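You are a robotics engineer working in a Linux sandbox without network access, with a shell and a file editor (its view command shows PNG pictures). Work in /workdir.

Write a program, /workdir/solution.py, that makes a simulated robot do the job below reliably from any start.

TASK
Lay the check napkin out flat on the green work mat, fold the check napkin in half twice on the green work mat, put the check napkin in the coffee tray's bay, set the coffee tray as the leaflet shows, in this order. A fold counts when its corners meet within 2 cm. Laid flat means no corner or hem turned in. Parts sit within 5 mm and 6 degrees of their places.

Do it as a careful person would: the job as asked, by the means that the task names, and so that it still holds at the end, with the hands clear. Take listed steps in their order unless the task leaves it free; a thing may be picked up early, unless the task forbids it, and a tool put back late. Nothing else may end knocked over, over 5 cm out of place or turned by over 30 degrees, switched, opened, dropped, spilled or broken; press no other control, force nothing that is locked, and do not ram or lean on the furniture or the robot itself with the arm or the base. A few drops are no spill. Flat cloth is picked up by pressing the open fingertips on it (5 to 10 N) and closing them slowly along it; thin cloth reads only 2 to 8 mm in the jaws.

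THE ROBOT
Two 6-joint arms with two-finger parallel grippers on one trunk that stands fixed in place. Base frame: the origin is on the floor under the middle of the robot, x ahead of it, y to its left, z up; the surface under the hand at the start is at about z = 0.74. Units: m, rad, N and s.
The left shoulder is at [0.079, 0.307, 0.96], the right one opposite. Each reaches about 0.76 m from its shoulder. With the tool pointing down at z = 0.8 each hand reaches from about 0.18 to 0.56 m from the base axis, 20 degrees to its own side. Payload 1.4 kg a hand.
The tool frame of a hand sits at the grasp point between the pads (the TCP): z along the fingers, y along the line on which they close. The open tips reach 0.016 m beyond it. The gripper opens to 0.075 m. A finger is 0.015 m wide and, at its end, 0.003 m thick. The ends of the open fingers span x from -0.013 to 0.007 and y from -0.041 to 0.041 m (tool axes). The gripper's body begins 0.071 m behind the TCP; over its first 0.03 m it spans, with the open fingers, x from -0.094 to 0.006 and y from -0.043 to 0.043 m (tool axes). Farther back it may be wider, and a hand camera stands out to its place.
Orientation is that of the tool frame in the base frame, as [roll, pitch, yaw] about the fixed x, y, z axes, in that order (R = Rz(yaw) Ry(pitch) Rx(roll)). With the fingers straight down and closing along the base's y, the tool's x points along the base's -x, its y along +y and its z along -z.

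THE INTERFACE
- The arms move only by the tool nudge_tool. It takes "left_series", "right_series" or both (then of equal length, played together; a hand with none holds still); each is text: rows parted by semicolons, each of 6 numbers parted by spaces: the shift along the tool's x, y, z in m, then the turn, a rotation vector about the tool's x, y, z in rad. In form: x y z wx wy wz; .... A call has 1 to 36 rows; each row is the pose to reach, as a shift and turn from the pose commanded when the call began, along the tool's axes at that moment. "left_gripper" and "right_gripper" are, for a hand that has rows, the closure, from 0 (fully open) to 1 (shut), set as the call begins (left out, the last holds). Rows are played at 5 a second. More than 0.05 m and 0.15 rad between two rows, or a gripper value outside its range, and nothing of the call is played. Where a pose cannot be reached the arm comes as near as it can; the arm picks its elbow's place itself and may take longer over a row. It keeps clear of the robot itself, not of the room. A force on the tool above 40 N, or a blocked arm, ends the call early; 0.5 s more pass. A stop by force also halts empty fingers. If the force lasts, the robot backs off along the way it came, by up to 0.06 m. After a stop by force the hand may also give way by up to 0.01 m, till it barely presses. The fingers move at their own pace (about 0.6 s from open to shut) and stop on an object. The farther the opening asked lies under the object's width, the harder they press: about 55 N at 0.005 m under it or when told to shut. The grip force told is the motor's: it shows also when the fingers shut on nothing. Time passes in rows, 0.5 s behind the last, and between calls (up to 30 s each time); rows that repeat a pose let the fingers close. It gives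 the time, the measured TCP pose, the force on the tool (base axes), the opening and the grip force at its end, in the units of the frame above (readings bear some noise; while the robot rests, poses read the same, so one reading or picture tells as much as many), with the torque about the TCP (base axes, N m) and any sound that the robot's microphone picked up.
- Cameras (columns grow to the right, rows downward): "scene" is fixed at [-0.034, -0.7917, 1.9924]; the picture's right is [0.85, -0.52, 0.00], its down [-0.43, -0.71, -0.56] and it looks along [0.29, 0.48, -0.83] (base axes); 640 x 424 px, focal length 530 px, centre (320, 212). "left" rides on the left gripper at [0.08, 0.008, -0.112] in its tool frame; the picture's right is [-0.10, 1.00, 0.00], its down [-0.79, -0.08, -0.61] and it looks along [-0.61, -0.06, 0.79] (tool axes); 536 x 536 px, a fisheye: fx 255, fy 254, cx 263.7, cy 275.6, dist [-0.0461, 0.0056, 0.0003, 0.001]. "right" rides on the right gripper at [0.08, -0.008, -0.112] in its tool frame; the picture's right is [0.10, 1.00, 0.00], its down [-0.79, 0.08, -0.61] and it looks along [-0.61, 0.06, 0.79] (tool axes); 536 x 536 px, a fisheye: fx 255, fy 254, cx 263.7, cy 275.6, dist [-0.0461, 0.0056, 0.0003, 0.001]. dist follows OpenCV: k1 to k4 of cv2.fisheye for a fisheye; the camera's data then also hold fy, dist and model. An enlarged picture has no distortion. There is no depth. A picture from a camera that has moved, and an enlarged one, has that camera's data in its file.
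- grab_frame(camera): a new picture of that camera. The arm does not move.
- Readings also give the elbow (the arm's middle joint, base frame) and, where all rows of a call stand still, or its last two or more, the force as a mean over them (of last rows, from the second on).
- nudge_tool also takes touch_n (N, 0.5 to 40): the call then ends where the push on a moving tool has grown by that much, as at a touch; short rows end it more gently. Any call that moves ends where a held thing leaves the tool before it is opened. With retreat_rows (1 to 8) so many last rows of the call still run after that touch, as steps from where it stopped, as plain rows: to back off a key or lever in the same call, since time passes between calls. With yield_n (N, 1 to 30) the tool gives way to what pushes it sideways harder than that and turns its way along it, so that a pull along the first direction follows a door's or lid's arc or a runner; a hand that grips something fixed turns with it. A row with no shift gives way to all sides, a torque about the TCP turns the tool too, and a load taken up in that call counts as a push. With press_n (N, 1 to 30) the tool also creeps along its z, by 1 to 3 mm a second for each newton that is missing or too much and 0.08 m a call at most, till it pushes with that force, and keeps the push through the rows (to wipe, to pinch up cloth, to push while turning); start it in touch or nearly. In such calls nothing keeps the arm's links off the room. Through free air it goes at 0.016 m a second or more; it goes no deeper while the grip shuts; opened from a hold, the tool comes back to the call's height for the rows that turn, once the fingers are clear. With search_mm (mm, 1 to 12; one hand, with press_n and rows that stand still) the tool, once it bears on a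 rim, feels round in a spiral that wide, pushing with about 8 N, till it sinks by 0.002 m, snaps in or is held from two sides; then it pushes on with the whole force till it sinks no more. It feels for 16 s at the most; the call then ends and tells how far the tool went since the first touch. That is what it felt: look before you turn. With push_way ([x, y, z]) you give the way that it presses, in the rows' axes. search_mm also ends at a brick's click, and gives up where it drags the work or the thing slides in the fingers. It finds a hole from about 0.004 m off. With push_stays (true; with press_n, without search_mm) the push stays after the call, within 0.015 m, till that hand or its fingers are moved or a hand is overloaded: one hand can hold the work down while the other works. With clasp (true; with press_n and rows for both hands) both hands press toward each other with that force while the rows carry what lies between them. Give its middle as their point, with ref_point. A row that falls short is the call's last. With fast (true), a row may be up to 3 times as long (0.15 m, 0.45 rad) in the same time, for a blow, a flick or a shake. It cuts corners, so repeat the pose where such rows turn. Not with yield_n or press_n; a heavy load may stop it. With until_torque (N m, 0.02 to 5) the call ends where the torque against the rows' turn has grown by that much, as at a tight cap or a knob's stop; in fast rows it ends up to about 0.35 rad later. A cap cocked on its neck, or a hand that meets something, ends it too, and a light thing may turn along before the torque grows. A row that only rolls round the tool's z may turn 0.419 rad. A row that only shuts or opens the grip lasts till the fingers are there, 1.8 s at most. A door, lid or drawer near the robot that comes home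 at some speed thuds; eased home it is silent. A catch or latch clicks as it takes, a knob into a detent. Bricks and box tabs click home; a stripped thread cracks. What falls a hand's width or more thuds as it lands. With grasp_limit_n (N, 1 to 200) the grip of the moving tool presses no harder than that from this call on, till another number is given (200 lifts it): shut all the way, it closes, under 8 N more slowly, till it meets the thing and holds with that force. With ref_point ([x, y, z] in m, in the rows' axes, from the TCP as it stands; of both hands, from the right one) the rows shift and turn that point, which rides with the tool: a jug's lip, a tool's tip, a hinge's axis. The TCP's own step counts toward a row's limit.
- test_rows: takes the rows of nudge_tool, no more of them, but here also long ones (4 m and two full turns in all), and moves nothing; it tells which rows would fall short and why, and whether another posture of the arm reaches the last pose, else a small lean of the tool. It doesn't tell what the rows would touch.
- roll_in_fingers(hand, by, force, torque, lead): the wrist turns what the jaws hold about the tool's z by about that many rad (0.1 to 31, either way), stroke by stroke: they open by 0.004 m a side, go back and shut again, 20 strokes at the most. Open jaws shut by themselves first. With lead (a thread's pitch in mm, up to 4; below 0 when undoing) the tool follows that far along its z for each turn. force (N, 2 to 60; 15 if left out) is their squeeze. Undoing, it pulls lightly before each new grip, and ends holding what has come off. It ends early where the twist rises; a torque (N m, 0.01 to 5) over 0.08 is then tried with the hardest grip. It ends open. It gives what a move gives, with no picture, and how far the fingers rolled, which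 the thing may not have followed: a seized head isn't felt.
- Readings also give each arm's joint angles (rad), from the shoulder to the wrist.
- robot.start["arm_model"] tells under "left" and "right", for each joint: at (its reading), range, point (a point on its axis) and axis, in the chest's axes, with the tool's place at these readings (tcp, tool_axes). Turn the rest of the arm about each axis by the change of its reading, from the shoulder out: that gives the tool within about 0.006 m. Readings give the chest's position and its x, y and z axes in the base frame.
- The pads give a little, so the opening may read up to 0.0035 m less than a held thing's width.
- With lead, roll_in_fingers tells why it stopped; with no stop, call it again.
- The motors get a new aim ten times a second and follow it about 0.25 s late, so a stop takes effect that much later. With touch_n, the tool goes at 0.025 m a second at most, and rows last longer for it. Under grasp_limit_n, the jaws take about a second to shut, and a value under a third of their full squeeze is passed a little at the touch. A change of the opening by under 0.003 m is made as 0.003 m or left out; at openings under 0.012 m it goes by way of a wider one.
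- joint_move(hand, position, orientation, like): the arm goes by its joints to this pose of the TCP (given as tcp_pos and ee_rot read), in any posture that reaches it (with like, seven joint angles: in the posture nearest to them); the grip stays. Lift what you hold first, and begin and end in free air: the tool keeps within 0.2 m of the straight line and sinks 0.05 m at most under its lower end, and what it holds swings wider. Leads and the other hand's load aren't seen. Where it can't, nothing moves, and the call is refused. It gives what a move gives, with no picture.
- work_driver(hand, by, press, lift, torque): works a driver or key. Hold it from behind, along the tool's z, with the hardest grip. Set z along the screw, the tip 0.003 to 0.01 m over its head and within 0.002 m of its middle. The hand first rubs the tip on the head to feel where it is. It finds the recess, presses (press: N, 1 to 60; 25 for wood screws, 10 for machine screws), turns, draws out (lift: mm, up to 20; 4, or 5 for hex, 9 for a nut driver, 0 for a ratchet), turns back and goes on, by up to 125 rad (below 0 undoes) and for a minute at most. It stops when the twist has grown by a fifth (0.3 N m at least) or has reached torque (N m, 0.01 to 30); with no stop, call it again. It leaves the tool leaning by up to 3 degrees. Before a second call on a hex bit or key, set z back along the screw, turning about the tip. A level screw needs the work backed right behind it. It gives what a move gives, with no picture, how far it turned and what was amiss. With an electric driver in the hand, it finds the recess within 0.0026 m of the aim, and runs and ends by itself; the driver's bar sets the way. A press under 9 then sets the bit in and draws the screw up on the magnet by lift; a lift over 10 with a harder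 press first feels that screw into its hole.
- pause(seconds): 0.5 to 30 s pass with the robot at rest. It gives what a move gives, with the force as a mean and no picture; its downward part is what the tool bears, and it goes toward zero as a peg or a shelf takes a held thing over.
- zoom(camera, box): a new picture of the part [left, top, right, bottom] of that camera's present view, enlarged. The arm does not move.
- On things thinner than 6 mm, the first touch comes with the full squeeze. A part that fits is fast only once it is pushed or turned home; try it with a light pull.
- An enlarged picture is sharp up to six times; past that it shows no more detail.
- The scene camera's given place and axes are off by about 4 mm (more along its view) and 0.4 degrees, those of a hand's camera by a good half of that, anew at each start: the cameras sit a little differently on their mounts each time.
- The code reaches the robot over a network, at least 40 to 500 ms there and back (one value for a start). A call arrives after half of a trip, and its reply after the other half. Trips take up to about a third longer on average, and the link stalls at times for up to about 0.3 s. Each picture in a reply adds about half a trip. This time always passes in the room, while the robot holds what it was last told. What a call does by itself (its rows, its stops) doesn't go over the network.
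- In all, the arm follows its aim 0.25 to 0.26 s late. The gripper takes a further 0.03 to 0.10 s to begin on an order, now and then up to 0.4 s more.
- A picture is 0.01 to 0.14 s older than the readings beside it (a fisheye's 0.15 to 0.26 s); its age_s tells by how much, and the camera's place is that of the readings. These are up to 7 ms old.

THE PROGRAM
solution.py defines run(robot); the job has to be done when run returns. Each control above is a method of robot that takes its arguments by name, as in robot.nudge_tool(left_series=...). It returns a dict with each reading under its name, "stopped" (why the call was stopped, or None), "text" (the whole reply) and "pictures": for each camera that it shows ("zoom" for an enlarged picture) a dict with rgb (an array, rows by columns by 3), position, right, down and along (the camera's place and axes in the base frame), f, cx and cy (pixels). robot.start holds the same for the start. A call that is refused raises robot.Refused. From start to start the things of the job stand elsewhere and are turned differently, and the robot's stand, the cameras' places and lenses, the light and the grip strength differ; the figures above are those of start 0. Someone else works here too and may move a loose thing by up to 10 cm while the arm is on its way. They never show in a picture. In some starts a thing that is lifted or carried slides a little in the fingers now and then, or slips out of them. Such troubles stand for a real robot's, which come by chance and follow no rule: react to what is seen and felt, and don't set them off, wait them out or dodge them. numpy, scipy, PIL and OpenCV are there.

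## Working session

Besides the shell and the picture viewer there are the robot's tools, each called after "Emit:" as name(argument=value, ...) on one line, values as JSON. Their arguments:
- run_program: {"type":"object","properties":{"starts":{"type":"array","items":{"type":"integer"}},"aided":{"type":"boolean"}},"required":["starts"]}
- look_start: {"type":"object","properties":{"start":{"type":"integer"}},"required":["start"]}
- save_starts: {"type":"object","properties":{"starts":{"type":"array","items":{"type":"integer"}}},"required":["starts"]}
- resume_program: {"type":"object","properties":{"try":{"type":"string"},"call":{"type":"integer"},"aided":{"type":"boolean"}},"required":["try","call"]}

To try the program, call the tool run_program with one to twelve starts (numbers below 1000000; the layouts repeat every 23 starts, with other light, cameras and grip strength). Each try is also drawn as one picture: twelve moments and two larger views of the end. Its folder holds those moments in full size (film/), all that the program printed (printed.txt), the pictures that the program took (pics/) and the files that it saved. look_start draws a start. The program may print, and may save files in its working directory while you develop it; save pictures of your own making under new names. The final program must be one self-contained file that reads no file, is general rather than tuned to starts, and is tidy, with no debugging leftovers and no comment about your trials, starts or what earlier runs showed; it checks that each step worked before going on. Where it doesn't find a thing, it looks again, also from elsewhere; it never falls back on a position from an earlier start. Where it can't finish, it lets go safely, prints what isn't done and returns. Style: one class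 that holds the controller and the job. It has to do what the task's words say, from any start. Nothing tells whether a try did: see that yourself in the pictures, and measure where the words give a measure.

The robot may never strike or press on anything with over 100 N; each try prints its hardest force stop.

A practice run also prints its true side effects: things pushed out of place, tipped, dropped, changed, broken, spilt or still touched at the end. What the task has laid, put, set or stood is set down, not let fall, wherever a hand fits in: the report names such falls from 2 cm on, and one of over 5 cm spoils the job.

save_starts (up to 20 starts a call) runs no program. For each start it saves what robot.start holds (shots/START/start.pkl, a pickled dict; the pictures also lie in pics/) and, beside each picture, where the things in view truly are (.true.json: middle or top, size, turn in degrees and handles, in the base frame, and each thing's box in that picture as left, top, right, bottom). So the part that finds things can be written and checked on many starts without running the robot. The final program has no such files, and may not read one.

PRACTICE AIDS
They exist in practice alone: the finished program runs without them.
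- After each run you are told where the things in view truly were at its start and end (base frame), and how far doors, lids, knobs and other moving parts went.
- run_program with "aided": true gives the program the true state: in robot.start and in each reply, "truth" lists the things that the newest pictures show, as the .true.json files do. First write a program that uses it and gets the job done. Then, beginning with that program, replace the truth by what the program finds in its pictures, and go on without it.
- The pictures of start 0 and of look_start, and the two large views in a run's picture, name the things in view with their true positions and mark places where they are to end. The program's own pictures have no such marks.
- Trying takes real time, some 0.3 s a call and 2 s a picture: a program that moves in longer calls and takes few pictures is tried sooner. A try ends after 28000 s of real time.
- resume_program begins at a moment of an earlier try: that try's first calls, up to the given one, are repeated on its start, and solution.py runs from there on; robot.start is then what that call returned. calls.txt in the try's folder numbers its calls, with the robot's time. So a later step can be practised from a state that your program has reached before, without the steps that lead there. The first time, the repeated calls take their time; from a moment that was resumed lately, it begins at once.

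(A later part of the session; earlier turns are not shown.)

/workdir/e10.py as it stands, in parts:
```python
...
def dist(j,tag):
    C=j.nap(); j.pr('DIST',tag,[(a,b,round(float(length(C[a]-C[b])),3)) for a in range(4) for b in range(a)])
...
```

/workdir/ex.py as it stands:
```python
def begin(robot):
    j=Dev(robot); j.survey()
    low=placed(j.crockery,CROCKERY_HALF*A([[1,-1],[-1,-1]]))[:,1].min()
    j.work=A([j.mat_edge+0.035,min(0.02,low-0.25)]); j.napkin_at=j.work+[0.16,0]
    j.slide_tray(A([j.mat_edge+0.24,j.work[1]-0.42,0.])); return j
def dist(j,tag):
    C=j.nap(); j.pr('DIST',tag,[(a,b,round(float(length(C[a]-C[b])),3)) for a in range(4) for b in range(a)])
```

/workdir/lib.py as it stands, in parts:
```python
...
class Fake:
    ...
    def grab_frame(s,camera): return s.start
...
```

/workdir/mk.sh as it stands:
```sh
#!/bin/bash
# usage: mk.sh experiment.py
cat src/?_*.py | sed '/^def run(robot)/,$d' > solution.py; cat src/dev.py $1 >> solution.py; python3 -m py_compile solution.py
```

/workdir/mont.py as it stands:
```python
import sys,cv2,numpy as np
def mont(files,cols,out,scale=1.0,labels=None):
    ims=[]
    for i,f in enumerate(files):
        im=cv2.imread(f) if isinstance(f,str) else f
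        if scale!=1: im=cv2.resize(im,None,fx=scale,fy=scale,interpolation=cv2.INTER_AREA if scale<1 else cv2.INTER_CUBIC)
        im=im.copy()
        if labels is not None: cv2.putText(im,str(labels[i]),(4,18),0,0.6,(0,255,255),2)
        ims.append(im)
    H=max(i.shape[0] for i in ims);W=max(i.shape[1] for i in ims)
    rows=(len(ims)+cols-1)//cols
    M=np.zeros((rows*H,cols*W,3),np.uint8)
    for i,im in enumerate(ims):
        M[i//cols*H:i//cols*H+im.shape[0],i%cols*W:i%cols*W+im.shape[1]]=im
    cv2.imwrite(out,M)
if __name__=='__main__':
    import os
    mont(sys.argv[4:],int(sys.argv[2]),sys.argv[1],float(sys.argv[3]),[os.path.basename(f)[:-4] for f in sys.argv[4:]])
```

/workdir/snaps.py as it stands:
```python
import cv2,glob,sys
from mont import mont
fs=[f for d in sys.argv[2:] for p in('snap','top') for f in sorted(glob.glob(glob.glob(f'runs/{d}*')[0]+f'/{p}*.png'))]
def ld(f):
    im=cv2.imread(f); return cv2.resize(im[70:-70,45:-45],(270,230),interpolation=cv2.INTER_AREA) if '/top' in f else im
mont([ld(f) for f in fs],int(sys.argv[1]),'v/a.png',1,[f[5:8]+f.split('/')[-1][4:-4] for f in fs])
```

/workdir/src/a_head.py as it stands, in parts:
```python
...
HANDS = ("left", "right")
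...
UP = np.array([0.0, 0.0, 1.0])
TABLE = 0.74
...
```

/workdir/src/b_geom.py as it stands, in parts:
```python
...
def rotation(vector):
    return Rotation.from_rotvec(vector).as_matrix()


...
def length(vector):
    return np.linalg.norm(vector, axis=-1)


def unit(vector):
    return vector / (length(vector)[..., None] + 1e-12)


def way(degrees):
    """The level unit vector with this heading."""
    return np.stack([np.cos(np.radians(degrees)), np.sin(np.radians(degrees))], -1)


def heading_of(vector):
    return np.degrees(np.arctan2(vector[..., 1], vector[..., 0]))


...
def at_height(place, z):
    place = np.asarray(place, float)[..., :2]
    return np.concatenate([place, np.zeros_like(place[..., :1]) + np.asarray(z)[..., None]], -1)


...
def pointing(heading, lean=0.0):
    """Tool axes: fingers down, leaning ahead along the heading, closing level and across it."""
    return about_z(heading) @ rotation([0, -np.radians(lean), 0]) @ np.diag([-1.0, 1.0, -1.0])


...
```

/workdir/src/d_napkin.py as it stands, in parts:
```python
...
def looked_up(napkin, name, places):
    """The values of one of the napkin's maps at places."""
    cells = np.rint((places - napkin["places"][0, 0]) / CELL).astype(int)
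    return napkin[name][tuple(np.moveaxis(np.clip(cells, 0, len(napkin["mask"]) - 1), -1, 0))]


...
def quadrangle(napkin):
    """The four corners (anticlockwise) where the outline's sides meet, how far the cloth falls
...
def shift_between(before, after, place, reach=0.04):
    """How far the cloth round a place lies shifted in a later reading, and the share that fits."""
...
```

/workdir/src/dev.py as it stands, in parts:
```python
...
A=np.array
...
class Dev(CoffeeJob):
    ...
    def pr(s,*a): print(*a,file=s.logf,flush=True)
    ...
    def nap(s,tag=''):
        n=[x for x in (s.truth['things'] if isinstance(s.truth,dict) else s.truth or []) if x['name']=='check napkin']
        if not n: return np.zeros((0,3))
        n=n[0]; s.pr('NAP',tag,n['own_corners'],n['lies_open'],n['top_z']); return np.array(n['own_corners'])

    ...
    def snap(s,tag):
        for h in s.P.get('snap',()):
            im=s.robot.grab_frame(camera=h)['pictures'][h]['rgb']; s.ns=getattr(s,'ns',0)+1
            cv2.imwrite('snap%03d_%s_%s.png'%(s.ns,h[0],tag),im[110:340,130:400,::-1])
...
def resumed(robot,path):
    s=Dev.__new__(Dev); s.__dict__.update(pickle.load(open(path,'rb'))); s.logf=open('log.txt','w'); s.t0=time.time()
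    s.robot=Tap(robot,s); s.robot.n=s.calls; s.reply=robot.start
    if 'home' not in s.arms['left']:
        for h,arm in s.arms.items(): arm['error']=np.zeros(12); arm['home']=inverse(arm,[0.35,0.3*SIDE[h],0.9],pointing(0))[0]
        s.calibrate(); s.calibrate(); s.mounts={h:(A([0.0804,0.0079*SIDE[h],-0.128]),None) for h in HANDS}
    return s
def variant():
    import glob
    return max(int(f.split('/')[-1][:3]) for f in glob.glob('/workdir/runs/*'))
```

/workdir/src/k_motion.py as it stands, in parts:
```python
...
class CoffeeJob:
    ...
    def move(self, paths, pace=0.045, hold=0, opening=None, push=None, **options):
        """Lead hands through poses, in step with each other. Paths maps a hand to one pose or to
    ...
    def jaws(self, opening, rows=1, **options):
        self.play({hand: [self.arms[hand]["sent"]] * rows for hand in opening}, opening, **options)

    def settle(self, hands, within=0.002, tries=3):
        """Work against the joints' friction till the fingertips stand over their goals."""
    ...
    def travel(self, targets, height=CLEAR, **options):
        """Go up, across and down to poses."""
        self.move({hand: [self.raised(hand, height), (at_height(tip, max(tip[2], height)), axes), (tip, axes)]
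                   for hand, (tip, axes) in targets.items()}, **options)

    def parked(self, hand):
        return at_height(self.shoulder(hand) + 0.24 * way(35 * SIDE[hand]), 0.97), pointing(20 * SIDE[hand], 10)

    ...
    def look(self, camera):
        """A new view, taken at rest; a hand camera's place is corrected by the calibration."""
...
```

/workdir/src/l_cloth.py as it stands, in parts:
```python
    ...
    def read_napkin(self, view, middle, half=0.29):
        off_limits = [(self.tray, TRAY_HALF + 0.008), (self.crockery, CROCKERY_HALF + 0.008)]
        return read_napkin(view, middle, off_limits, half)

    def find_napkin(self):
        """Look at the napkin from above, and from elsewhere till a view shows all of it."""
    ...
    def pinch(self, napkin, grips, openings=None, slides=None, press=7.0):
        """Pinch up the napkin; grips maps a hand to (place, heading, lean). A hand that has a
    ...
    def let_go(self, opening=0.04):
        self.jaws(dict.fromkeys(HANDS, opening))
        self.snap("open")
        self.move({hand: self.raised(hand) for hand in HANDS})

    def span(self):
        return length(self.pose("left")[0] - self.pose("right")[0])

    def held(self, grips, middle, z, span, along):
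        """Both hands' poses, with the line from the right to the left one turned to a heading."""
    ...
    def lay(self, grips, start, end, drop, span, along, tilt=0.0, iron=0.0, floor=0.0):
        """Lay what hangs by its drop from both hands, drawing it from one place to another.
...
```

View /workdir/v/a.png

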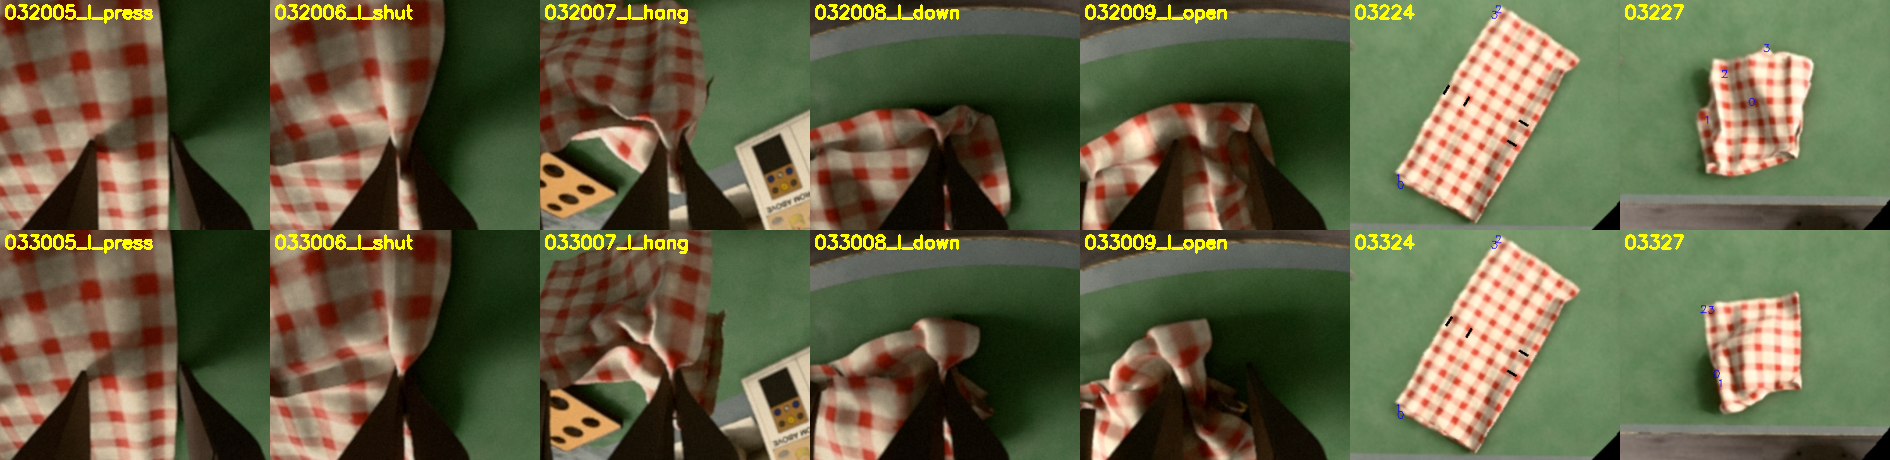

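```bash
cd /workdir
cat > e.py <<'E'
def big(j,tag,cams=('left',)):
    j.ns=getattr(j,'ns',0)+1
    for c in cams:
        im=j.robot.grab_frame(camera=c)['pictures'][c]['rgb']; cv2.imwrite('snap%03d_%s.png'%(j.ns,tag),cv2.resize(im[110:400,100:440,::-1],(340,290)))
    j.nap(tag)
def run(robot):
    j=resumed(robot,'/workdir/runs/025_start19/state_v23.pkl'); j.P={}
    try:
        n=j.find_napkin()
        corners=quadrangle(n)[0]; mid=(corners+np.roll(corners,1,0))/2
        i=(unit(mid-mid.mean(0))@way(60)).argmax(); F,S=mid[i],mid[i-2]; line=heading_of(F-S); u=way(line)
        j.pinch(n,{'right':(S+0.016*u,line,20)})
        S=j.goal['right'][0][:2]; L=0.14
        j.travel({'left':(at_height(F+0.05*u,TABLE+0.10),pointing(line+190,40))},opening={'left':.075})
        for a in (15,30,45,60,75,90):
            j.move({'right':(at_height(S+L*(1-np.cos(np.radians(a)))*u*0.6,TABLE+0.005+L*np.sin(np.radians(a))),pointing(line,20+a/4))},pace=.015,hold=1); big(j,'a%d'%a)
        p=j.goal['right'][0]
        j.move({'right':(p+0.09*UP,j.goal['right'][1])},pace=.02,hold=2); big(j,'hang')
        j.travel({'left':j.parked('left')})
        R=pointing(line,15); s=way(line+90); p=p[:2]
        j.move({'right':[(at_height(p-.07*s,TABLE+.25),R),(at_height(p-.04*s,TABLE+.2),R),(at_height(p+.01*s-.02*u,TABLE+.14),R),(at_height(p+.08*s-.06*u,TABLE+.05),R),(at_height(p+.11*s-.08*u,TABLE+.01),R)]},pace=.025)
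        j.let_go(); j.find_napkin(); dist(j,'end')
    except Trouble as t: j.pr('END',t)
E
cat ex.py e.py > e10.py; ./mk.sh e10.py
sed -i 's/cv2.resize(im\[70:-70,45:-45\],(270,230),interpolation=cv2.INTER_AREA)/cv2.resize(im[70:-70,45:-45],sz,interpolation=cv2.INTER_AREA)/; s/^def ld/sz=cv2.imread(fs[0]).shape[1::-1] if "snap" in fs[0] else (270,230)\ndef ld/' snaps.py
```

```text
(no output)
```

Emit:
resume_program(try="025_start19", call=127, aided=true)

```text
start 19: the program ran to its end; ended at 269 s after 43 calls; force stops 0; side effects: none; picture: runs/034_start19/film.png
truly, at the start (base frame, m): check napkin middle [0.481, 0.035, 0.763], its own corners [[0.52, 0.163, 0.743], [0.489, 0.046, 0.74], [0.372, -0.06, 0.741], [0.527, 0.026, 0.751]], 20% lying open; coffee tray's bay top [0.449, -0.318, 0.746], turned -87.0 degrees; coffee tray middle [0.544, -0.313, 0.75], turned -87.0 degrees; blue coffee beaker middle [0.341, 0.409, 0.771], turned -86.0 degrees; blue coffee beaker middle [0.431, 0.329, 0.771], turned -86.0 degrees; cream pourer middle [0.516, 0.335, 0.778], turned -86.0 degrees; small tumbler middle [0.511, 0.42, 0.782], turned -86.0 degrees; small tumbler middle [0.601, 0.34, 0.782], turned -86.0 degrees; yellow sugar pot middle [0.426, 0.414, 0.77], turned -86.0 degrees; sugar pot lid middle [0.347, 0.324, 0.759], turned -86.0 degrees; crockery tray middle [0.471, 0.375, 0.746], turned -86.0 degrees
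truly, at the end (base frame, m): check napkin middle [0.421, 0.007, 0.754], its own corners [[0.452, -0.016, 0.741], [0.456, 0.054, 0.74], [0.509, 0.018, 0.741], [0.507, -0.029, 0.741]], 22% lying open; green work mat top [0.52, 0.05, 0.74], turned 0.0 degrees; coffee tray middle [0.498, -0.394, 0.75], turned -89.0 degrees; blue coffee beaker middle [0.341, 0.409, 0.771], turned -86.0 degrees; blue coffee beaker middle [0.431, 0.329, 0.771], turned -86.0 degrees; cream pourer middle [0.516, 0.335, 0.778], turned -86.0 degrees; small tumbler middle [0.511, 0.42, 0.782], turned -86.0 degrees; small tumbler middle [0.601, 0.34, 0.782], turned -86.0 degrees; yellow sugar pot middle [0.426, 0.414, 0.77], turned -86.0 degrees; sugar pot lid middle [0.347, 0.324, 0.759], turned -86.0 degrees; crockery tray middle [0.471, 0.375, 0.746], turned -86.0 degrees
```

```bash
cd /workdir && grep -hE "VARIANT|DIST|NAP |SHIFT|END|SLIP|SPAN|TROUBLE|jaws<pinch|run<" runs/034_start19/log.txt | cut -c1-170; python3 snaps.py 5 034
```

```text
NAP look [[0.339, 0.161, 0.743], [0.352, 0.165, 0.744], [0.641, -0.006, 0.741], [0.632, 0.001, 0.741]] 0.5 0.756
SHIFT right [0.002 0.004] 0.98606414
  jaws<pinch c143 t 228.3 52 r [ 0.426 -0.039  0.745] err [-3.  0.  2.] F [-1.3, 0.4, 12.0] w 0.0016 47.3
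  jaws<pinch c144 t 229.8 59 r [ 0.426 -0.039  0.745] err [-3.  1.  2.] F [-0.1, 0.2, 11.4] w 0.0016 58.5
  run<<module> c146 t 236.1 91 l [0.53  0.125 0.842] err [ 2. -1.  2.] F [0.3, -0.1, 1.0] w 0.0748 0.0
  run<<module> c147 t 237.5 100 r [ 0.431 -0.038  0.78 ] err [-0. -0. -2.] F [2.1, 1.3, -0.2] w 0.0016 58.8
NAP a15 [[0.33, 0.14, 0.741], [0.342, 0.142, 0.743], [0.627, -0.02, 0.741], [0.62, -0.011, 0.741]] 0.47 0.787
  run<<module> c149 t 239.6 112 r [ 0.433 -0.033  0.811] err [-2. -3. -4.] F [0.7, -0.2, -0.5] w 0.0016 58.7
NAP a30 [[0.327, 0.127, 0.742], [0.339, 0.13, 0.744], [0.619, -0.028, 0.741], [0.613, -0.019, 0.741]] 0.44 0.819
  run<<module> c151 t 241.6 124 r [ 0.442 -0.021  0.842] err [ 0. -2. -2.] F [1.9, 0.7, 0.1] w 0.0016 58.8
NAP a45 [[0.325, 0.105, 0.743], [0.338, 0.109, 0.744], [0.604, -0.034, 0.742], [0.601, -0.025, 0.741]] 0.38 0.851
  run<<module> c153 t 243.4 134 r [ 0.449 -0.006  0.863] err [-2. -3. -3.] F [0.7, -0.4, -1.1] w 0.0016 59.1
NAP a60 [[0.331, 0.084, 0.742], [0.343, 0.091, 0.744], [0.59, -0.033, 0.742], [0.588, -0.024, 0.741]] 0.32 0.871
  run<<module> c155 t 245.3 144 r [0.465 0.014 0.886] err [4. 0. 6.] F [0.8, 0.7, -1.1] w 0.0016 58.9
NAP a75 [[0.346, 0.069, 0.741], [0.364, 0.085, 0.742], [0.575, -0.002, 0.741], [0.573, -0.013, 0.741]] 0.24 0.895
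  run<<module> c157 t 247.1 155 r [0.472 0.031 0.882] err [-1. -2. -3.] F [-2.1, -2.3, 0.6] w 0.0016 59.2
NAP a90 [[0.346, 0.066, 0.742], [0.363, 0.084, 0.742], [0.574, -0.001, 0.741], [0.573, -0.012, 0.742]] 0.23 0.891
  run<<module> c159 t 249.8 173 r [0.471 0.032 0.971] err [-2. -1. -4.] F [-0.7, 0.3, -2.2] w 0.0016 58.9
NAP hang [[0.445, 0.045, 0.748], [0.444, 0.092, 0.773], [0.486, 0.05, 0.766], [0.472, 0.018, 0.743]] 0.11 0.98
  run<<module> c161 t 255.3 202 l [0.256 0.436 0.971] err [-0. -2.  1.] F [-0.5, -1.0, -1.8] w 0.0748 0.0
  run<<module> c162 t 260.3 237 r [0.341 0.021 0.751] err [4. 1. 1.] F [0.1, 0.2, 0.3] w 0.0016 59.5
NAP look [[0.452, -0.016, 0.741], [0.456, 0.054, 0.74], [0.509, 0.018, 0.741], [0.507, -0.029, 0.741]] 0.22 0.777
NAP  [[0.452, -0.016, 0.741], [0.456, 0.054, 0.74], [0.509, 0.018, 0.741], [0.507, -0.029, 0.741]] 0.22 0.777
DIST end [(1, 0, 0.07), (2, 0, 0.066), (2, 1, 0.064), (3, 0, 0.057), (3, 1, 0.097), (3, 2, 0.047)]
```

View /workdir/v/a.png

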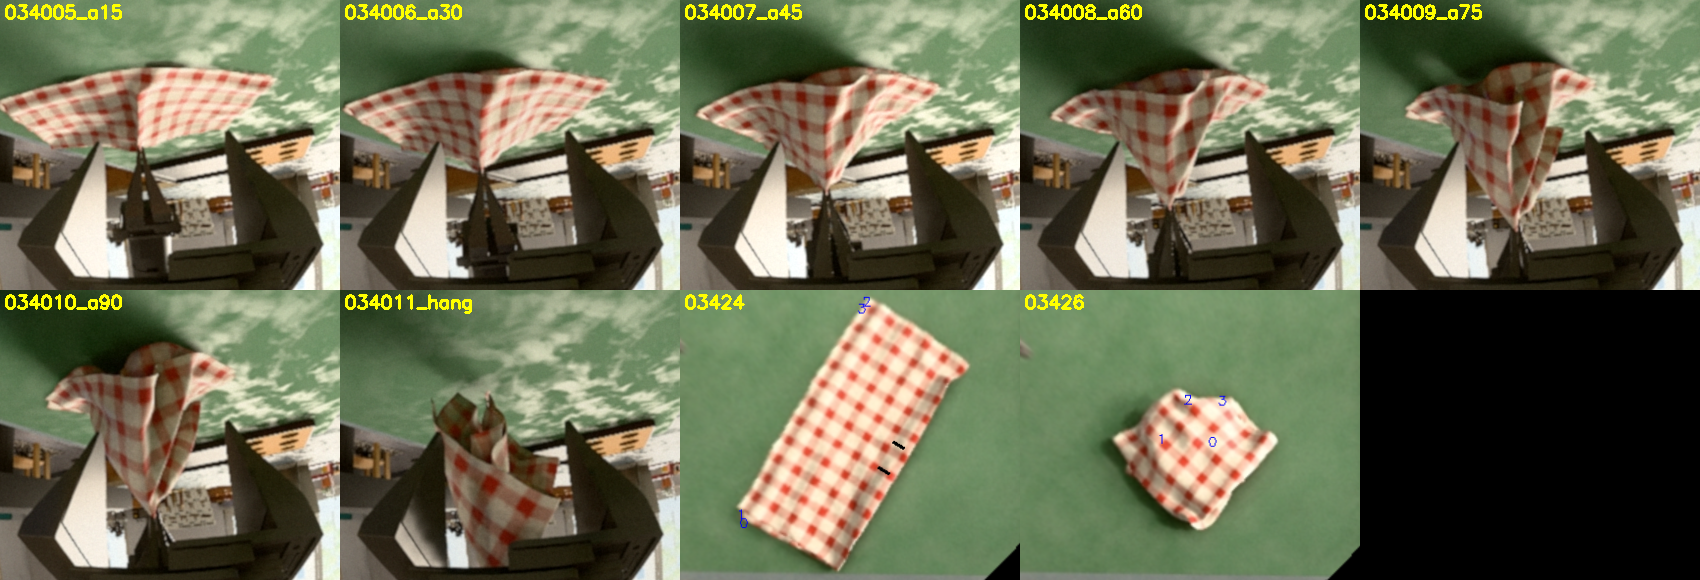

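```bash
cd /workdir
cat > e.py <<'E'
def hover(j,n,grips,op=.04):
    j.travel({h:(at_height(p,TABLE+.1),pointing(hd,l)) for h,(p,hd,l) in grips.items()},opening=dict.fromkeys(grips,op),hold=1)
    out={}
    for h,(p,hd,l) in grips.items():
        s,fit=shift_between(n,j.read_napkin(j.look(h),p,.13),p); j.pr('SHIFT',h,s,fit); out[h]=(p+s,hd,l)
    return out
def fold2(j,n,P):
    corners=quadrangle(n)[0]; mid=(corners+np.roll(corners,1,0))/2
    i=(unit(mid-mid.mean(0))@way(60)).argmax(); F,S=mid[i],mid[i-2]; line=heading_of(F-S); u=way(line)
    g=hover(j,n,{'right':(S+P['si']*u,line,20),'left':(F-P['fi']*u,line+180,P['lean'])})
    at=lambda h,z,d=0:(at_height(g[h][0]+d*u,TABLE+z),pointing(*g[h][1:]))
    j.move({h:at(h,.025) for h in HANDS},pace=.03); j.settle(HANDS,within=.002,tries=2)
    j.move({'left':at('left',.007),'right':at('right',.003)},pace=.015,push={'left':-P['pin']*UP,'right':-7*UP}); j.snap('pin')
    for lim in(30,200): j.jaws({'right':0},grasp_limit_n=lim)
    j.move({'right':at('right',P['up'],-P['pull'])},pace=.01,hold=1); j.snap('pulled'); j.nap('pulled')
    j.move({'left':at('left',.004)},push={'left':-7*UP})
    for lim in(30,200): j.jaws({'left':0},grasp_limit_n=lim)
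    j.snap('shut')
    j.move({h:at(h,.05) for h in HANDS},pace=.015); j.snap('up')
    l,r=(g[h][0] for h in HANDS); span=length(l-r)
    j.move({h:at(h,.205) for h in HANDS},pace=.025); j.pr('SPAN',span,j.span()); j.nap('hang'); j.snap('hang')
    end=j.work+[0.03,0]
    j.lay(g,end+[0.21,0],end,0.18,span,90); j.napkin_at=end+[.08,0]
def run(robot):
    j=resumed(robot,'/workdir/runs/025_start19/state_v23.pkl'); k=variant(); j.P={'snap':('left',),'op':.02}
    V=[dict(si=.010,fi=.010,lean=30,pin=1.5,up=.03,pull=.022),dict(si=.016,fi=.012,lean=35,pin=1.5,up=.05,pull=.015)][k%2]; j.pr('VARIANT',V)
    try:
        n=j.find_napkin(); fold2(j,n,V); n=j.find_napkin(); dist(j,'fold2')
    except Trouble as t: j.pr('END',t)
E
cat ex.py e.py > e10.py; ./mk.sh e10.py
```

```text
(no output)
```

Emit:
resume_program(try="025_start19", call=127, aided=true)

```text
start 19: the program ran to its end; ended at 275 s after 50 calls; force stops 0; side effects: none; picture: runs/035_start19/film.png
truly, at the start (base frame, m): check napkin middle [0.481, 0.035, 0.763], its own corners [[0.52, 0.163, 0.743], [0.489, 0.046, 0.74], [0.372, -0.06, 0.741], [0.527, 0.026, 0.751]], 20% lying open; coffee tray's bay top [0.449, -0.318, 0.746], turned -87.0 degrees; coffee tray middle [0.544, -0.313, 0.75], turned -87.0 degrees; blue coffee beaker middle [0.341, 0.409, 0.771], turned -86.0 degrees; blue coffee beaker middle [0.431, 0.329, 0.771], turned -86.0 degrees; cream pourer middle [0.516, 0.335, 0.778], turned -86.0 degrees; small tumbler middle [0.511, 0.42, 0.782], turned -86.0 degrees; small tumbler middle [0.601, 0.34, 0.782], turned -86.0 degrees; yellow sugar pot middle [0.426, 0.414, 0.77], turned -86.0 degrees; sugar pot lid middle [0.347, 0.324, 0.759], turned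 -86.0 degrees; crockery tray middle [0.471, 0.375, 0.746], turned -86.0 degrees
truly, at the end (base frame, m): check napkin middle [0.407, -0.026, 0.748], its own corners [[0.448, -0.046, 0.744], [0.423, 0.071, 0.741], [0.468, 0.107, 0.741], [0.529, -0.089, 0.743]], 33% lying open; green work mat top [0.52, 0.05, 0.74], turned 0.0 degrees; coffee tray middle [0.498, -0.394, 0.75], turned -89.0 degrees; blue coffee beaker middle [0.341, 0.409, 0.771], turned -86.0 degrees; blue coffee beaker middle [0.431, 0.329, 0.771], turned -86.0 degrees; cream pourer middle [0.516, 0.335, 0.778], turned -86.0 degrees; small tumbler middle [0.511, 0.42, 0.782], turned -86.0 degrees; small tumbler middle [0.601, 0.34, 0.782], turned -86.0 degrees; yellow sugar pot middle [0.426, 0.414, 0.77], turned -86.0 degrees; sugar pot lid middle [0.347, 0.324, 0.759], turned -86.0 degrees; crockery tray middle [0.471, 0.375, 0.746], turned -86.0 degrees
```

Emit:
resume_program(try="025_start19", call=127, aided=true)

```text
start 19: the program ran to its end; ended at 263 s after 39 calls; force stops 0; side effects: none; picture: runs/036_start19/film.png
truly, at the start (base frame, m): check napkin middle [0.481, 0.035, 0.763], its own corners [[0.52, 0.163, 0.743], [0.489, 0.046, 0.74], [0.372, -0.06, 0.741], [0.527, 0.026, 0.751]], 20% lying open; coffee tray's bay top [0.449, -0.318, 0.746], turned -87.0 degrees; coffee tray middle [0.544, -0.313, 0.75], turned -87.0 degrees; blue coffee beaker middle [0.341, 0.409, 0.771], turned -86.0 degrees; blue coffee beaker middle [0.431, 0.329, 0.771], turned -86.0 degrees; cream pourer middle [0.516, 0.335, 0.778], turned -86.0 degrees; small tumbler middle [0.511, 0.42, 0.782], turned -86.0 degrees; small tumbler middle [0.601, 0.34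, 0.782], turned -86.0 degrees; yellow sugar pot middle [0.426, 0.414, 0.77], turned -86.0 degrees; sugar pot lid middle [0.347, 0.324, 0.759], turned -86.0 degrees; crockery tray middle [0.471, 0.375, 0.746], turned -86.0 degrees
truly, at the end (base frame, m): check napkin middle [0.423, -0.028, 0.753], its own corners [[0.428, -0.025, 0.741], [0.441, 0.006, 0.742], [0.513, -0.019, 0.741], [0.525, -0.048, 0.742]], 22% lying open; green work mat top [0.52, 0.05, 0.74], turned 0.0 degrees; coffee tray middle [0.498, -0.394, 0.75], turned -89.0 degrees; blue coffee beaker middle [0.341, 0.409, 0.771], turned -86.0 degrees; blue coffee beaker middle [0.431, 0.329, 0.771], turned -86.0 degrees; cream pourer middle [0.516, 0.335, 0.778], turned -86.0 degrees; small tumbler middle [0.511, 0.42, 0.782], turned -86.0 degrees; small tumbler middle [0.601, 0.34, 0.782], turned -86.0 degrees; yellow sugar pot middle [0.426, 0.414, 0.77], turned -86.0 degrees; sugar pot lid middle [0.347, 0.324, 0.759], turned -86.0 degrees; crockery tray middle [0.471, 0.375, 0.746], turned -86.0 degrees
```

```bash
cd /workdir && grep -hE "VARIANT|DIST|NAP (h|p|l)|SHIFT|END|SLIP|SPAN|TROUBLE|fold2<" runs/0{35,36}_start19/log.txt | cut -c1-150; sed -i 's/mont(\[ld(f) for f in fs\],int(sys.argv\[1\]),.v\/a.png.,1,/mont([cv2.resize(ld(f),None,fx=.8,fy=.8,interpolation=cv2.INTER_AREA) for f in fs],int(sys.argv[1]),"v\/a.png",1,/' snaps.py; python3 snaps.py 5 035 036
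```

```text
VARIANT {'si': 0.016, 'fi': 0.012, 'lean': 35, 'pin': 1.5, 'up': 0.05, 'pull': 0.015}
NAP look [[0.339, 0.161, 0.743], [0.352, 0.165, 0.744], [0.641, -0.006, 0.741], [0.632, 0.001, 0.741]] 0.5 0.756
SHIFT right [0.    0.004] 0.9864521
SHIFT left [-0.01  -0.006] 0.9811684
  fold2<run c148 t 233.6 49 l [0.487 0.067 0.765] err [ 1. -0.  0.] F [2.2, -0.3, 0.1] w 0.0396 0.0
  fold2<run c148 t 233.6 49 r [ 0.429 -0.039  0.765] err [ 0. -1. -0.] F [0.2, -0.1, 0.9] w 0.0396 0.0
  fold2<run c149 t 235.3 56 l [0.486 0.066 0.746] err [-0. -0. -1.] F [-0.2, 0.1, 1.8] w 0.0398 0.1
  fold2<run c149 t 235.3 56 r [ 0.427 -0.04   0.744] err [-1. -2.  1.] F [0.3, -0.8, 10.4] w 0.0396 0.1
  fold2<run c153 t 241.7 102 r [ 0.419 -0.049  0.789] err [-1.  1. -1.] F [0.6, 0.1, -0.9] w 0.0016 59.4
NAP pulled [[0.333, 0.131, 0.741], [0.342, 0.132, 0.742], [0.613, -0.034, 0.742], [0.61, -0.024, 0.741]] 0.45 0.796
  fold2<run c155 t 243.3 117 l [0.486 0.066 0.744] err [-0. -1. -0.] F [2.7, 0.2, 9.2] w 0.0396 0.1
  fold2<run c159 t 249.4 170 l [0.485 0.065 0.788] err [-2. -1. -2.] F [0.9, 0.3, -1.3] w 0.0016 58.9
  fold2<run c159 t 249.4 170 r [ 0.427 -0.037  0.789] err [-2.  0. -1.] F [-1.7, -1.7, 1.5] w 0.0016 58.7
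  fold2<run c161 t 252.2 192 l [0.486 0.068 0.94 ] err [-0.  1. -5.] F [-0.7, 0.3, -1.5] w 0.0016 58.7
  fold2<run c161 t 252.2 192 r [ 0.426 -0.038  0.942] err [-2.  0. -3.] F [-1.0, -0.2, -1.3] w 0.0016 58.8
SPAN 0.11930502154367799 0.1209211779163665
NAP hang [[0.381, -0.038, 0.741], [0.46, 0.073, 0.787], [0.509, 0.065, 0.789], [0.453, -0.055, 0.741]] 0.13 0.953
NAP look [[0.448, -0.046, 0.744], [0.423, 0.071, 0.741], [0.468, 0.107, 0.741], [0.529, -0.089, 0.743]] 0.33 0.781
DIST fold2 [(1, 0, 0.12), (2, 0, 0.154), (2, 1, 0.058), (3, 0, 0.092), (3, 1, 0.192), (3, 2, 0.205)]
VARIANT {'si': 0.01, 'fi': 0.01, 'lean': 30, 'pin': 1.5, 'up': 0.03, 'pull': 0.022}
NAP look [[0.339, 0.161, 0.743], [0.352, 0.165, 0.744], [0.641, -0.006, 0.741], [0.632, 0.001, 0.741]] 0.5 0.756
SHIFT right [0.    0.006] 0.9858165
SHIFT left [-0.01  -0.004] 0.9814365
  fold2<run c142 t 228.1 40 l [0.487 0.07  0.764] err [-1. -0. -1.] F [-3.6, 1.2, 1.0] w 0.0396 0.0
  fold2<run c142 t 228.1 40 r [ 0.425 -0.042  0.764] err [-0. -1. -1.] F [0.2, 0.6, 0.2] w 0.0396 0.1
  fold2<run c143 t 229.7 45 l [0.486 0.07  0.745] err [-1. -0. -2.] F [-1.4, 0.6, 2.6] w 0.0396 0.1
  fold2<run c143 t 229.7 45 r [ 0.424 -0.043  0.744] err [-2. -2.  1.] F [1.3, -1.4, 10.8] w 0.0396 0.0
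  fold2<run c147 t 235.9 87 r [ 0.413 -0.06   0.768] err [-1. -1. -2.] F [1.4, 1.5, -0.2] w 0.0016 58.9
NAP pulled [[0.335, 0.136, 0.744], [0.347, 0.136, 0.745], [0.615, -0.026, 0.742], [0.61, -0.017, 0.741]] 0.47 0.775
  fold2<run c149 t 237.4 97 l [0.486 0.07  0.743] err [-2. -1. -1.] F [-0.2, 0.6, 9.4] w 0.0396 0.1
  fold2<run c153 t 243.1 128 l [0.487 0.069 0.789] err [-1. -1. -1.] F [-0.6, 0.2, -1.0] w 0.0 45.4
  fold2<run c153 t 243.1 128 r [ 0.424 -0.041  0.788] err [-2. -0. -2.] F [-3.4, -1.5, -0.1] w 0.0016 58.9
  fold2<run c155 t 245.8 142 l [0.487 0.07  0.942] err [-0. -0. -3.] F [-1.5, 0.0, -0.6] w 0.0 44.7
  fold2<run c155 t 245.8 142 r [ 0.423 -0.042  0.941] err [-2. -2. -4.] F [-0.5, 0.0, -1.9] w 0.0016 58.9
SPAN 0.1273018427731103 0.1295882062300199
NAP hang [[0.391, 0.006, 0.741], [0.425, 0.01, 0.742], [0.458, -0.052, 0.741], [0.454, -0.04, 0.741]] 0.12 0.947
NAP look [[0.428, -0.025, 0.741], [0.441, 0.006, 0.742], [0.513, -0.019, 0.741], [0.525, -0.048, 0.742]] 0.22 0.804
DIST fold2 [(1, 0, 0.034), (2, 0, 0.085), (2, 1, 0.076), (3, 0, 0.1), (3, 1, 0.1), (3, 2, 0.031)]
```

View /workdir/v/a.png

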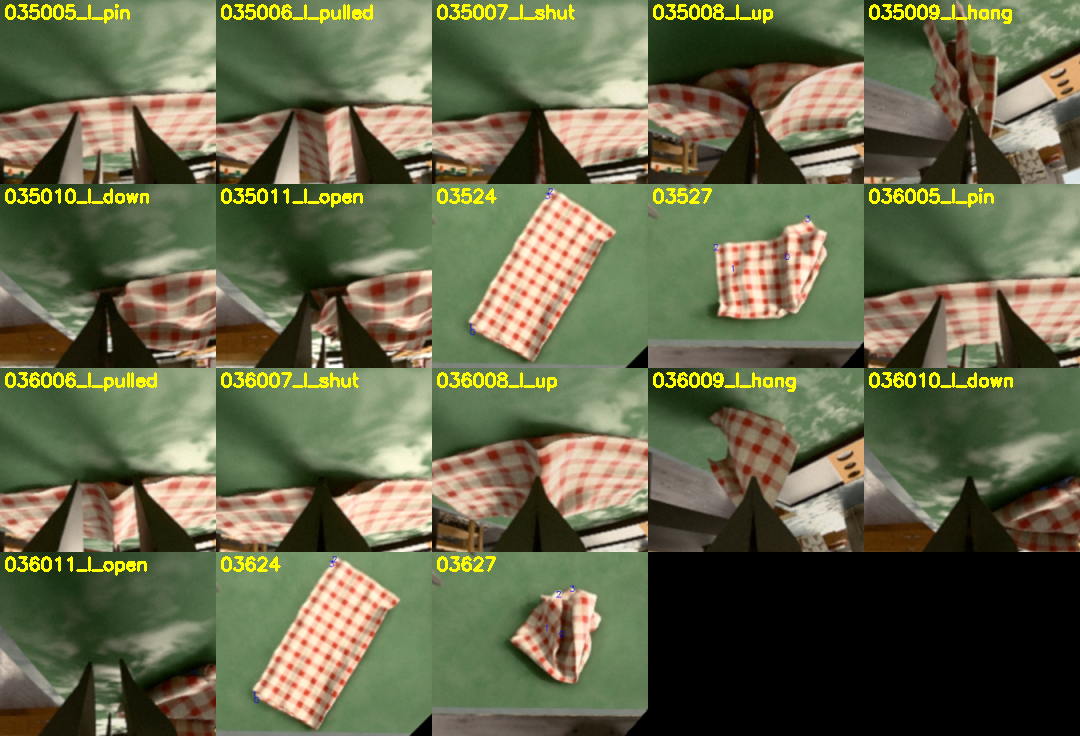

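```bash
cd /workdir
cat > e.py <<'E'
def hover(j,n,grips,op=.04):
    j.travel({h:(at_height(p,TABLE+.1),pointing(hd,l)) for h,(p,hd,l) in grips.items()},opening=dict.fromkeys(grips,op),hold=1)
    out={}
    for h,(p,hd,l) in grips.items():
        s,fit=shift_between(n,j.read_napkin(j.look(h),p,.13),p); j.pr('SHIFT',h,s,fit); out[h]=(p+s,hd,l)
    return out
def foldA(j,n):
    corners=quadrangle(n)[0]; mid=(corners+np.roll(corners,1,0))/2
    i=(unit(mid-mid.mean(0))@way(60)).argmax(); F,S=mid[i],mid[i-2]; line=heading_of(F-S); u=way(line)
    g=hover(j,n,{'right':(S+.014*u,line,25),'left':(F-.012*u,line+180,30)})
    at=lambda h,z,d=0:(at_height(g[h][0]+d*u,TABLE+z),pointing(*g[h][1:]))
    j.move({'right':at('right',.025)},pace=.03); j.settle(['right'],within=.002,tries=2)
    j.move({'right':at('right',.003)},pace=.015,push={'right':-7*UP})
    for lim in(30,200): j.jaws({'right':0},grasp_limit_n=lim)
    j.move({'left':at('left',.05,.01),'right':at('right',.115,.01)},pace=.015,hold=2); j.snap('lifted'); j.nap('pulled')
    m=j.read_napkin(j.look('left'),g['left'][0],.13); ds=np.arange(.04,-.08,-.001)
    e=[ds[looked_up(m,'mask',g['left'][0]+ds[:,None]*u+s*way(line+90)).argmax()] for s in(-.02,.02)]; j.pr('EDGE',e)
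    d=min(e)-.011; g['left']=(g['left'][0]+d*u,)+g['left'][1:]
    j.move({'left':at('left',.02,.01)}); j.settle(['left'],within=.002,tries=2)
    j.move({'left':at('left',.002)},pace=.012,push={'left':-7*UP}); j.snap('press')
    for lim in(30,200): j.jaws({'left':0},grasp_limit_n=lim)
    j.snap('shut'); g['right']=(g['left'][0]-.130*u,)+g['right'][1:]
    j.move({'left':at('left',.05),'right':at('right',.10,.01)},pace=.015); j.snap('up')
    j.move({h:at(h,.205) for h in HANDS},pace=.025); j.pr('SPAN',j.span()); j.nap('hang'); j.snap('hang')
    end=j.work+[0.03,0]
    j.lay(g,end+[0.21,0],end,0.18,.13,90); j.napkin_at=end+[.08,0]
def foldB(j,n,op=.054):
    corners=quadrangle(n)[0]; near=corners[np.argsort(corners@way(-30))[:2]]; a,b=near[np.argsort(-near[:,1])]
    line=heading_of(a-b); u=way(line); v=way(line-90)
    g={'left':(a-.02*u+(op/2-.004)*v,line+180,22),'right':(b+.018*u+(op/2-.004)*v,line,22)}
    j.pinch(n,g,dict.fromkeys(HANDS,op),dict.fromkeys(HANDS,op/2*v))
    g={h:(j.goal[h][0][:2],)+g[h][1:] for h in HANDS}; l,r=(g[h][0] for h in HANDS); span=length(l-r)
    x0=j.work[0]+.06; y=j.work[1]
    def P(x,z,tilt=0): return {h:(p,rotation([0,np.radians(tilt),0])@R) for h,(p,R) in j.held(g,A([x0+x,y]),z,span,90).items()}
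    j.move(j.held(g,(l+r)/2+.1*v,.22,span,line),pace=.03); j.move(P(0.05,.33),pace=.03); j.move(P(-0.03,.32),hold=3); j.nap('hang'); j.snap('hang')
    seq=[P(0,.28),P(.10,.19),P(.15,.14)]
    j.move({h:[s[h] for s in seq] for h in HANDS},pace=.025); j.nap('half'); j.snap('half')
    seq=[P(.11,.11),P(.06,.06,30),P(.025,.025,30),P(.018,.012,30)]
    j.move({h:[s[h] for s in seq] for h in HANDS},pace=.02); j.nap('held'); j.snap('down')
    j.let_go(); j.napkin_at=A([x0+.08,y])
def run(robot):
    j=resumed(robot,'/workdir/runs/025_start19/state_v23.pkl'); k=variant(); j.P={'snap':('left',),'op':.02}; j.pr('VARIANT',k%2)
    try:
        n=j.find_napkin(); [foldB,foldA][k%2](j,n); n=j.find_napkin(); dist(j,'fold2')
    except Trouble as t: j.pr('END',t)
E
cat ex.py e.py > e10.py; ./mk.sh e10.py
```

```text
(no output)
```

Emit:
resume_program(try="025_start19", call=127, aided=true)

```text
start 19: the program ran to its end; ended at 291 s after 61 calls; force stops 0; side effects: none; picture: runs/037_start19/film.png
truly, at the start (base frame, m): check napkin middle [0.481, 0.035, 0.763], its own corners [[0.52, 0.163, 0.743], [0.489, 0.046, 0.74], [0.372, -0.06, 0.741], [0.527, 0.026, 0.751]], 20% lying open; coffee tray's bay top [0.449, -0.318, 0.746], turned -87.0 degrees; coffee tray middle [0.544, -0.313, 0.75], turned -87.0 degrees; blue coffee beaker middle [0.341, 0.409, 0.771], turned -86.0 degrees; blue coffee beaker middle [0.431, 0.329, 0.771], turned -86.0 degrees; cream pourer middle [0.516, 0.335, 0.778], turned -86.0 degrees; small tumbler middle [0.511, 0.42, 0.782], turned -86.0 degrees; small tumbler middle [0.601, 0.34, 0.782], turned -86.0 degrees; yellow sugar pot middle [0.426, 0.414, 0.77], turned -86.0 degrees; sugar pot lid middle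 [0.347, 0.324, 0.759], turned -86.0 degrees; crockery tray middle [0.471, 0.375, 0.746], turned -86.0 degrees
truly, at the end (base frame, m): check napkin middle [0.384, 0.018, 0.749], its own corners [[0.472, 0.082, 0.741], [0.343, 0.086, 0.741], [0.458, 0.111, 0.741], [0.478, 0.089, 0.742]], 28% lying open; green work mat top [0.52, 0.05, 0.74], turned 0.0 degrees; coffee tray middle [0.498, -0.394, 0.75], turned -89.0 degrees; blue coffee beaker middle [0.341, 0.409, 0.771], turned -86.0 degrees; blue coffee beaker middle [0.431, 0.329, 0.771], turned -86.0 degrees; cream pourer middle [0.516, 0.335, 0.778], turned -86.0 degrees; small tumbler middle [0.511, 0.42, 0.782], turned -86.0 degrees; small tumbler middle [0.601, 0.34, 0.782], turned -86.0 degrees; yellow sugar pot middle [0.426, 0.414, 0.77], turned -86.0 degrees; sugar pot lid middle [0.347, 0.324, 0.759], turned -86.0 degrees; crockery tray middle [0.471, 0.375, 0.746], turned -86.0 degrees
```

Emit:
resume_program(try="025_start19", call=127, aided=true)

```text
start 19: the program ran to its end; ended at 281 s after 56 calls; force stops 0; side effects: none; picture: runs/038_start19/film.png
truly, at the start (base frame, m): check napkin middle [0.481, 0.035, 0.763], its own corners [[0.52, 0.163, 0.743], [0.489, 0.046, 0.74], [0.372, -0.06, 0.741], [0.527, 0.026, 0.751]], 20% lying open; coffee tray's bay top [0.449, -0.318, 0.746], turned -87.0 degrees; coffee tray middle [0.544, -0.313, 0.75], turned -87.0 degrees; blue coffee beaker middle [0.341, 0.409, 0.771], turned -86.0 degrees; blue coffee beaker middle [0.431, 0.329, 0.771], turned -86.0 degrees; cream pourer middle [0.516, 0.335, 0.778], turned -86.0 degrees; small tumbler middle [0.511, 0.42, 0.782], turned -86.0 degrees; small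 tumbler middle [0.601, 0.34, 0.782], turned -86.0 degrees; yellow sugar pot middle [0.426, 0.414, 0.77], turned -86.0 degrees; sugar pot lid middle [0.347, 0.324, 0.759], turned -86.0 degrees; crockery tray middle [0.471, 0.375, 0.746], turned -86.0 degrees
truly, at the end (base frame, m): check napkin middle [0.389, -0.029, 0.752], its own corners [[0.431, -0.031, 0.748], [0.36, 0.089, 0.741], [0.331, 0.061, 0.741], [0.287, -0.042, 0.744]], 26% lying open; green work mat top [0.52, 0.05, 0.74], turned 0.0 degrees; coffee tray middle [0.498, -0.394, 0.75], turned -89.0 degrees; blue coffee beaker middle [0.341, 0.409, 0.771], turned -86.0 degrees; blue coffee beaker middle [0.431, 0.329, 0.771], turned -86.0 degrees; cream pourer middle [0.516, 0.335, 0.778], turned -86.0 degrees; small tumbler middle [0.511, 0.42, 0.782], turned -86.0 degrees; small tumbler middle [0.601, 0.34, 0.782], turned -86.0 degrees; yellow sugar pot middle [0.426, 0.414, 0.77], turned -86.0 degrees; sugar pot lid middle [0.347, 0.324, 0.759], turned -86.0 degrees; crockery tray middle [0.471, 0.375, 0.746], turned -86.0 degrees
```

```bash
cd /workdir && grep -hE "VARIANT|DIST|NAP (h|p|l)|SHIFT|EDGE|END|SLIP|SPAN|TROUBLE|jaws<(fold|pinch)" runs/0{37,38}_start19/log.txt | cut -c1-150; python3 snaps.py 5 037 038
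```

```text
VARIANT 1
NAP look [[0.339, 0.161, 0.743], [0.352, 0.165, 0.744], [0.641, -0.006, 0.741], [0.632, 0.001, 0.741]] 0.5 0.756
SHIFT right [0.    0.006] 0.9854621
SHIFT left [-0.012 -0.004] 0.98136365
  jaws<foldA c152 t 240.2 69 r [ 0.427 -0.036  0.745] err [0. 1. 2.] F [-1.1, -0.6, 10.1] w 0.0022 32.0
  jaws<foldA c153 t 241.7 74 r [ 0.427 -0.036  0.745] err [0. 1. 2.] F [-0.3, 0.3, 10.4] w 0.0018 58.8
NAP pulled [[0.338, 0.09, 0.742], [0.349, 0.093, 0.744], [0.579, -0.032, 0.742], [0.577, -0.023, 0.741]] 0.33 0.861
EDGE [np.float64(-0.02700000000000006), np.float64(-0.03900000000000007)]
  jaws<foldA c167 t 257.8 163 l [0.457 0.028 0.744] err [-2.  3.  2.] F [-1.1, 0.8, 10.3] w 0.0022 29.5
  jaws<foldA c168 t 258.9 169 l [0.457 0.028 0.744] err [-2.  3.  2.] F [-0.5, 1.6, 10.9] w 0.0022 29.9
SPAN 0.12026281625059991
NAP hang [[0.418, 0.034, 0.786], [0.421, 0.07, 0.856], [0.457, 0.043, 0.813], [0.457, 0.032, 0.795]] 0.1 0.975
NAP look [[0.472, 0.082, 0.741], [0.343, 0.086, 0.741], [0.458, 0.111, 0.741], [0.478, 0.089, 0.742]] 0.28 0.77
DIST fold2 [(1, 0, 0.129), (2, 0, 0.032), (2, 1, 0.118), (3, 0, 0.009), (3, 1, 0.135), (3, 2, 0.03)]
VARIANT 0
NAP look [[0.339, 0.161, 0.743], [0.352, 0.165, 0.744], [0.641, -0.006, 0.741], [0.632, 0.001, 0.741]] 0.5 0.756
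SHIFT left [-0.012 -0.006] 0.97711915
SHIFT right [0.    0.008] 0.9835883
  jaws<pinch c153 t 239.0 71 l [0.358 0.141 0.743] err [-0.  6.  0.] F [-0.5, 3.9, 8.3] w 0.0404 0.0
  jaws<pinch c153 t 239.0 71 r [0.308 0.031 0.744] err [-5. -9.  1.] F [-3.5, -1.4, 12.7] w 0.0402 0.1
  jaws<pinch c155 t 241.7 82 l [0.363 0.14  0.743] err [-2.  7. -0.] F [0.5, 4.4, 7.8] w 0.0262 0.1
  jaws<pinch c155 t 241.7 82 r [0.313 0.029 0.744] err [-6. -8.  1.] F [-3.8, -3.6, 11.7] w 0.0268 0.0
  jaws<pinch c157 t 244.3 93 l [0.367 0.138 0.743] err [-4.  8.  0.] F [-0.3, 3.7, 7.4] w 0.0128 0.1
  jaws<pinch c157 t 244.3 93 r [0.318 0.026 0.744] err [-7. -7.  1.] F [-3.6, -3.5, 12.8] w 0.0136 0.7
  jaws<pinch c159 t 247.3 109 l [0.369 0.137 0.743] err [-8. 10.  0.] F [-0.2, 4.7, 9.1] w 0.0018 30.8
  jaws<pinch c159 t 247.3 109 r [0.32  0.025 0.745] err [-11.  -5.   2.] F [-3.6, -3.0, 13.3] w 0.0026 31.2
  jaws<pinch c160 t 248.4 114 l [0.369 0.137 0.743] err [-8. 10.  0.] F [-0.2, 3.9, 9.5] w 0.0018 30.5
  jaws<pinch c160 t 248.4 114 r [0.32  0.025 0.745] err [-11.  -5.   2.] F [-2.9, -1.8, 12.4] w 0.0026 31.0
  jaws<pinch c161 t 249.9 121 l [0.369 0.137 0.743] err [-8. 10.  0.] F [-0.8, 3.7, 8.2] w 0.0016 59.0
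  jaws<pinch c161 t 249.9 121 r [0.32  0.025 0.745] err [-11.  -5.   2.] F [-3.1, -0.6, 13.3] w 0.0022 58.5
NAP hang [[0.283, -0.068, 0.972], [0.326, 0.089, 1.057], [0.362, 0.052, 0.753], [0.303, -0.032, 0.741]] 0.13 1.081
NAP half [[0.443, -0.037, 0.785], [0.506, 0.094, 0.876], [0.33, 0.058, 0.741], [0.3, -0.042, 0.741]] 0.32 0.898
NAP held [[0.427, -0.031, 0.753], [0.378, 0.091, 0.749], [0.331, 0.062, 0.741], [0.296, -0.045, 0.744]] 0.24 0.778
NAP look [[0.431, -0.031, 0.748], [0.36, 0.089, 0.741], [0.331, 0.061, 0.741], [0.287, -0.042, 0.744]] 0.26 0.775
DIST fold2 [(1, 0, 0.14), (2, 0, 0.136), (2, 1, 0.04), (3, 0, 0.144), (3, 1, 0.15), (3, 2, 0.112)]
```

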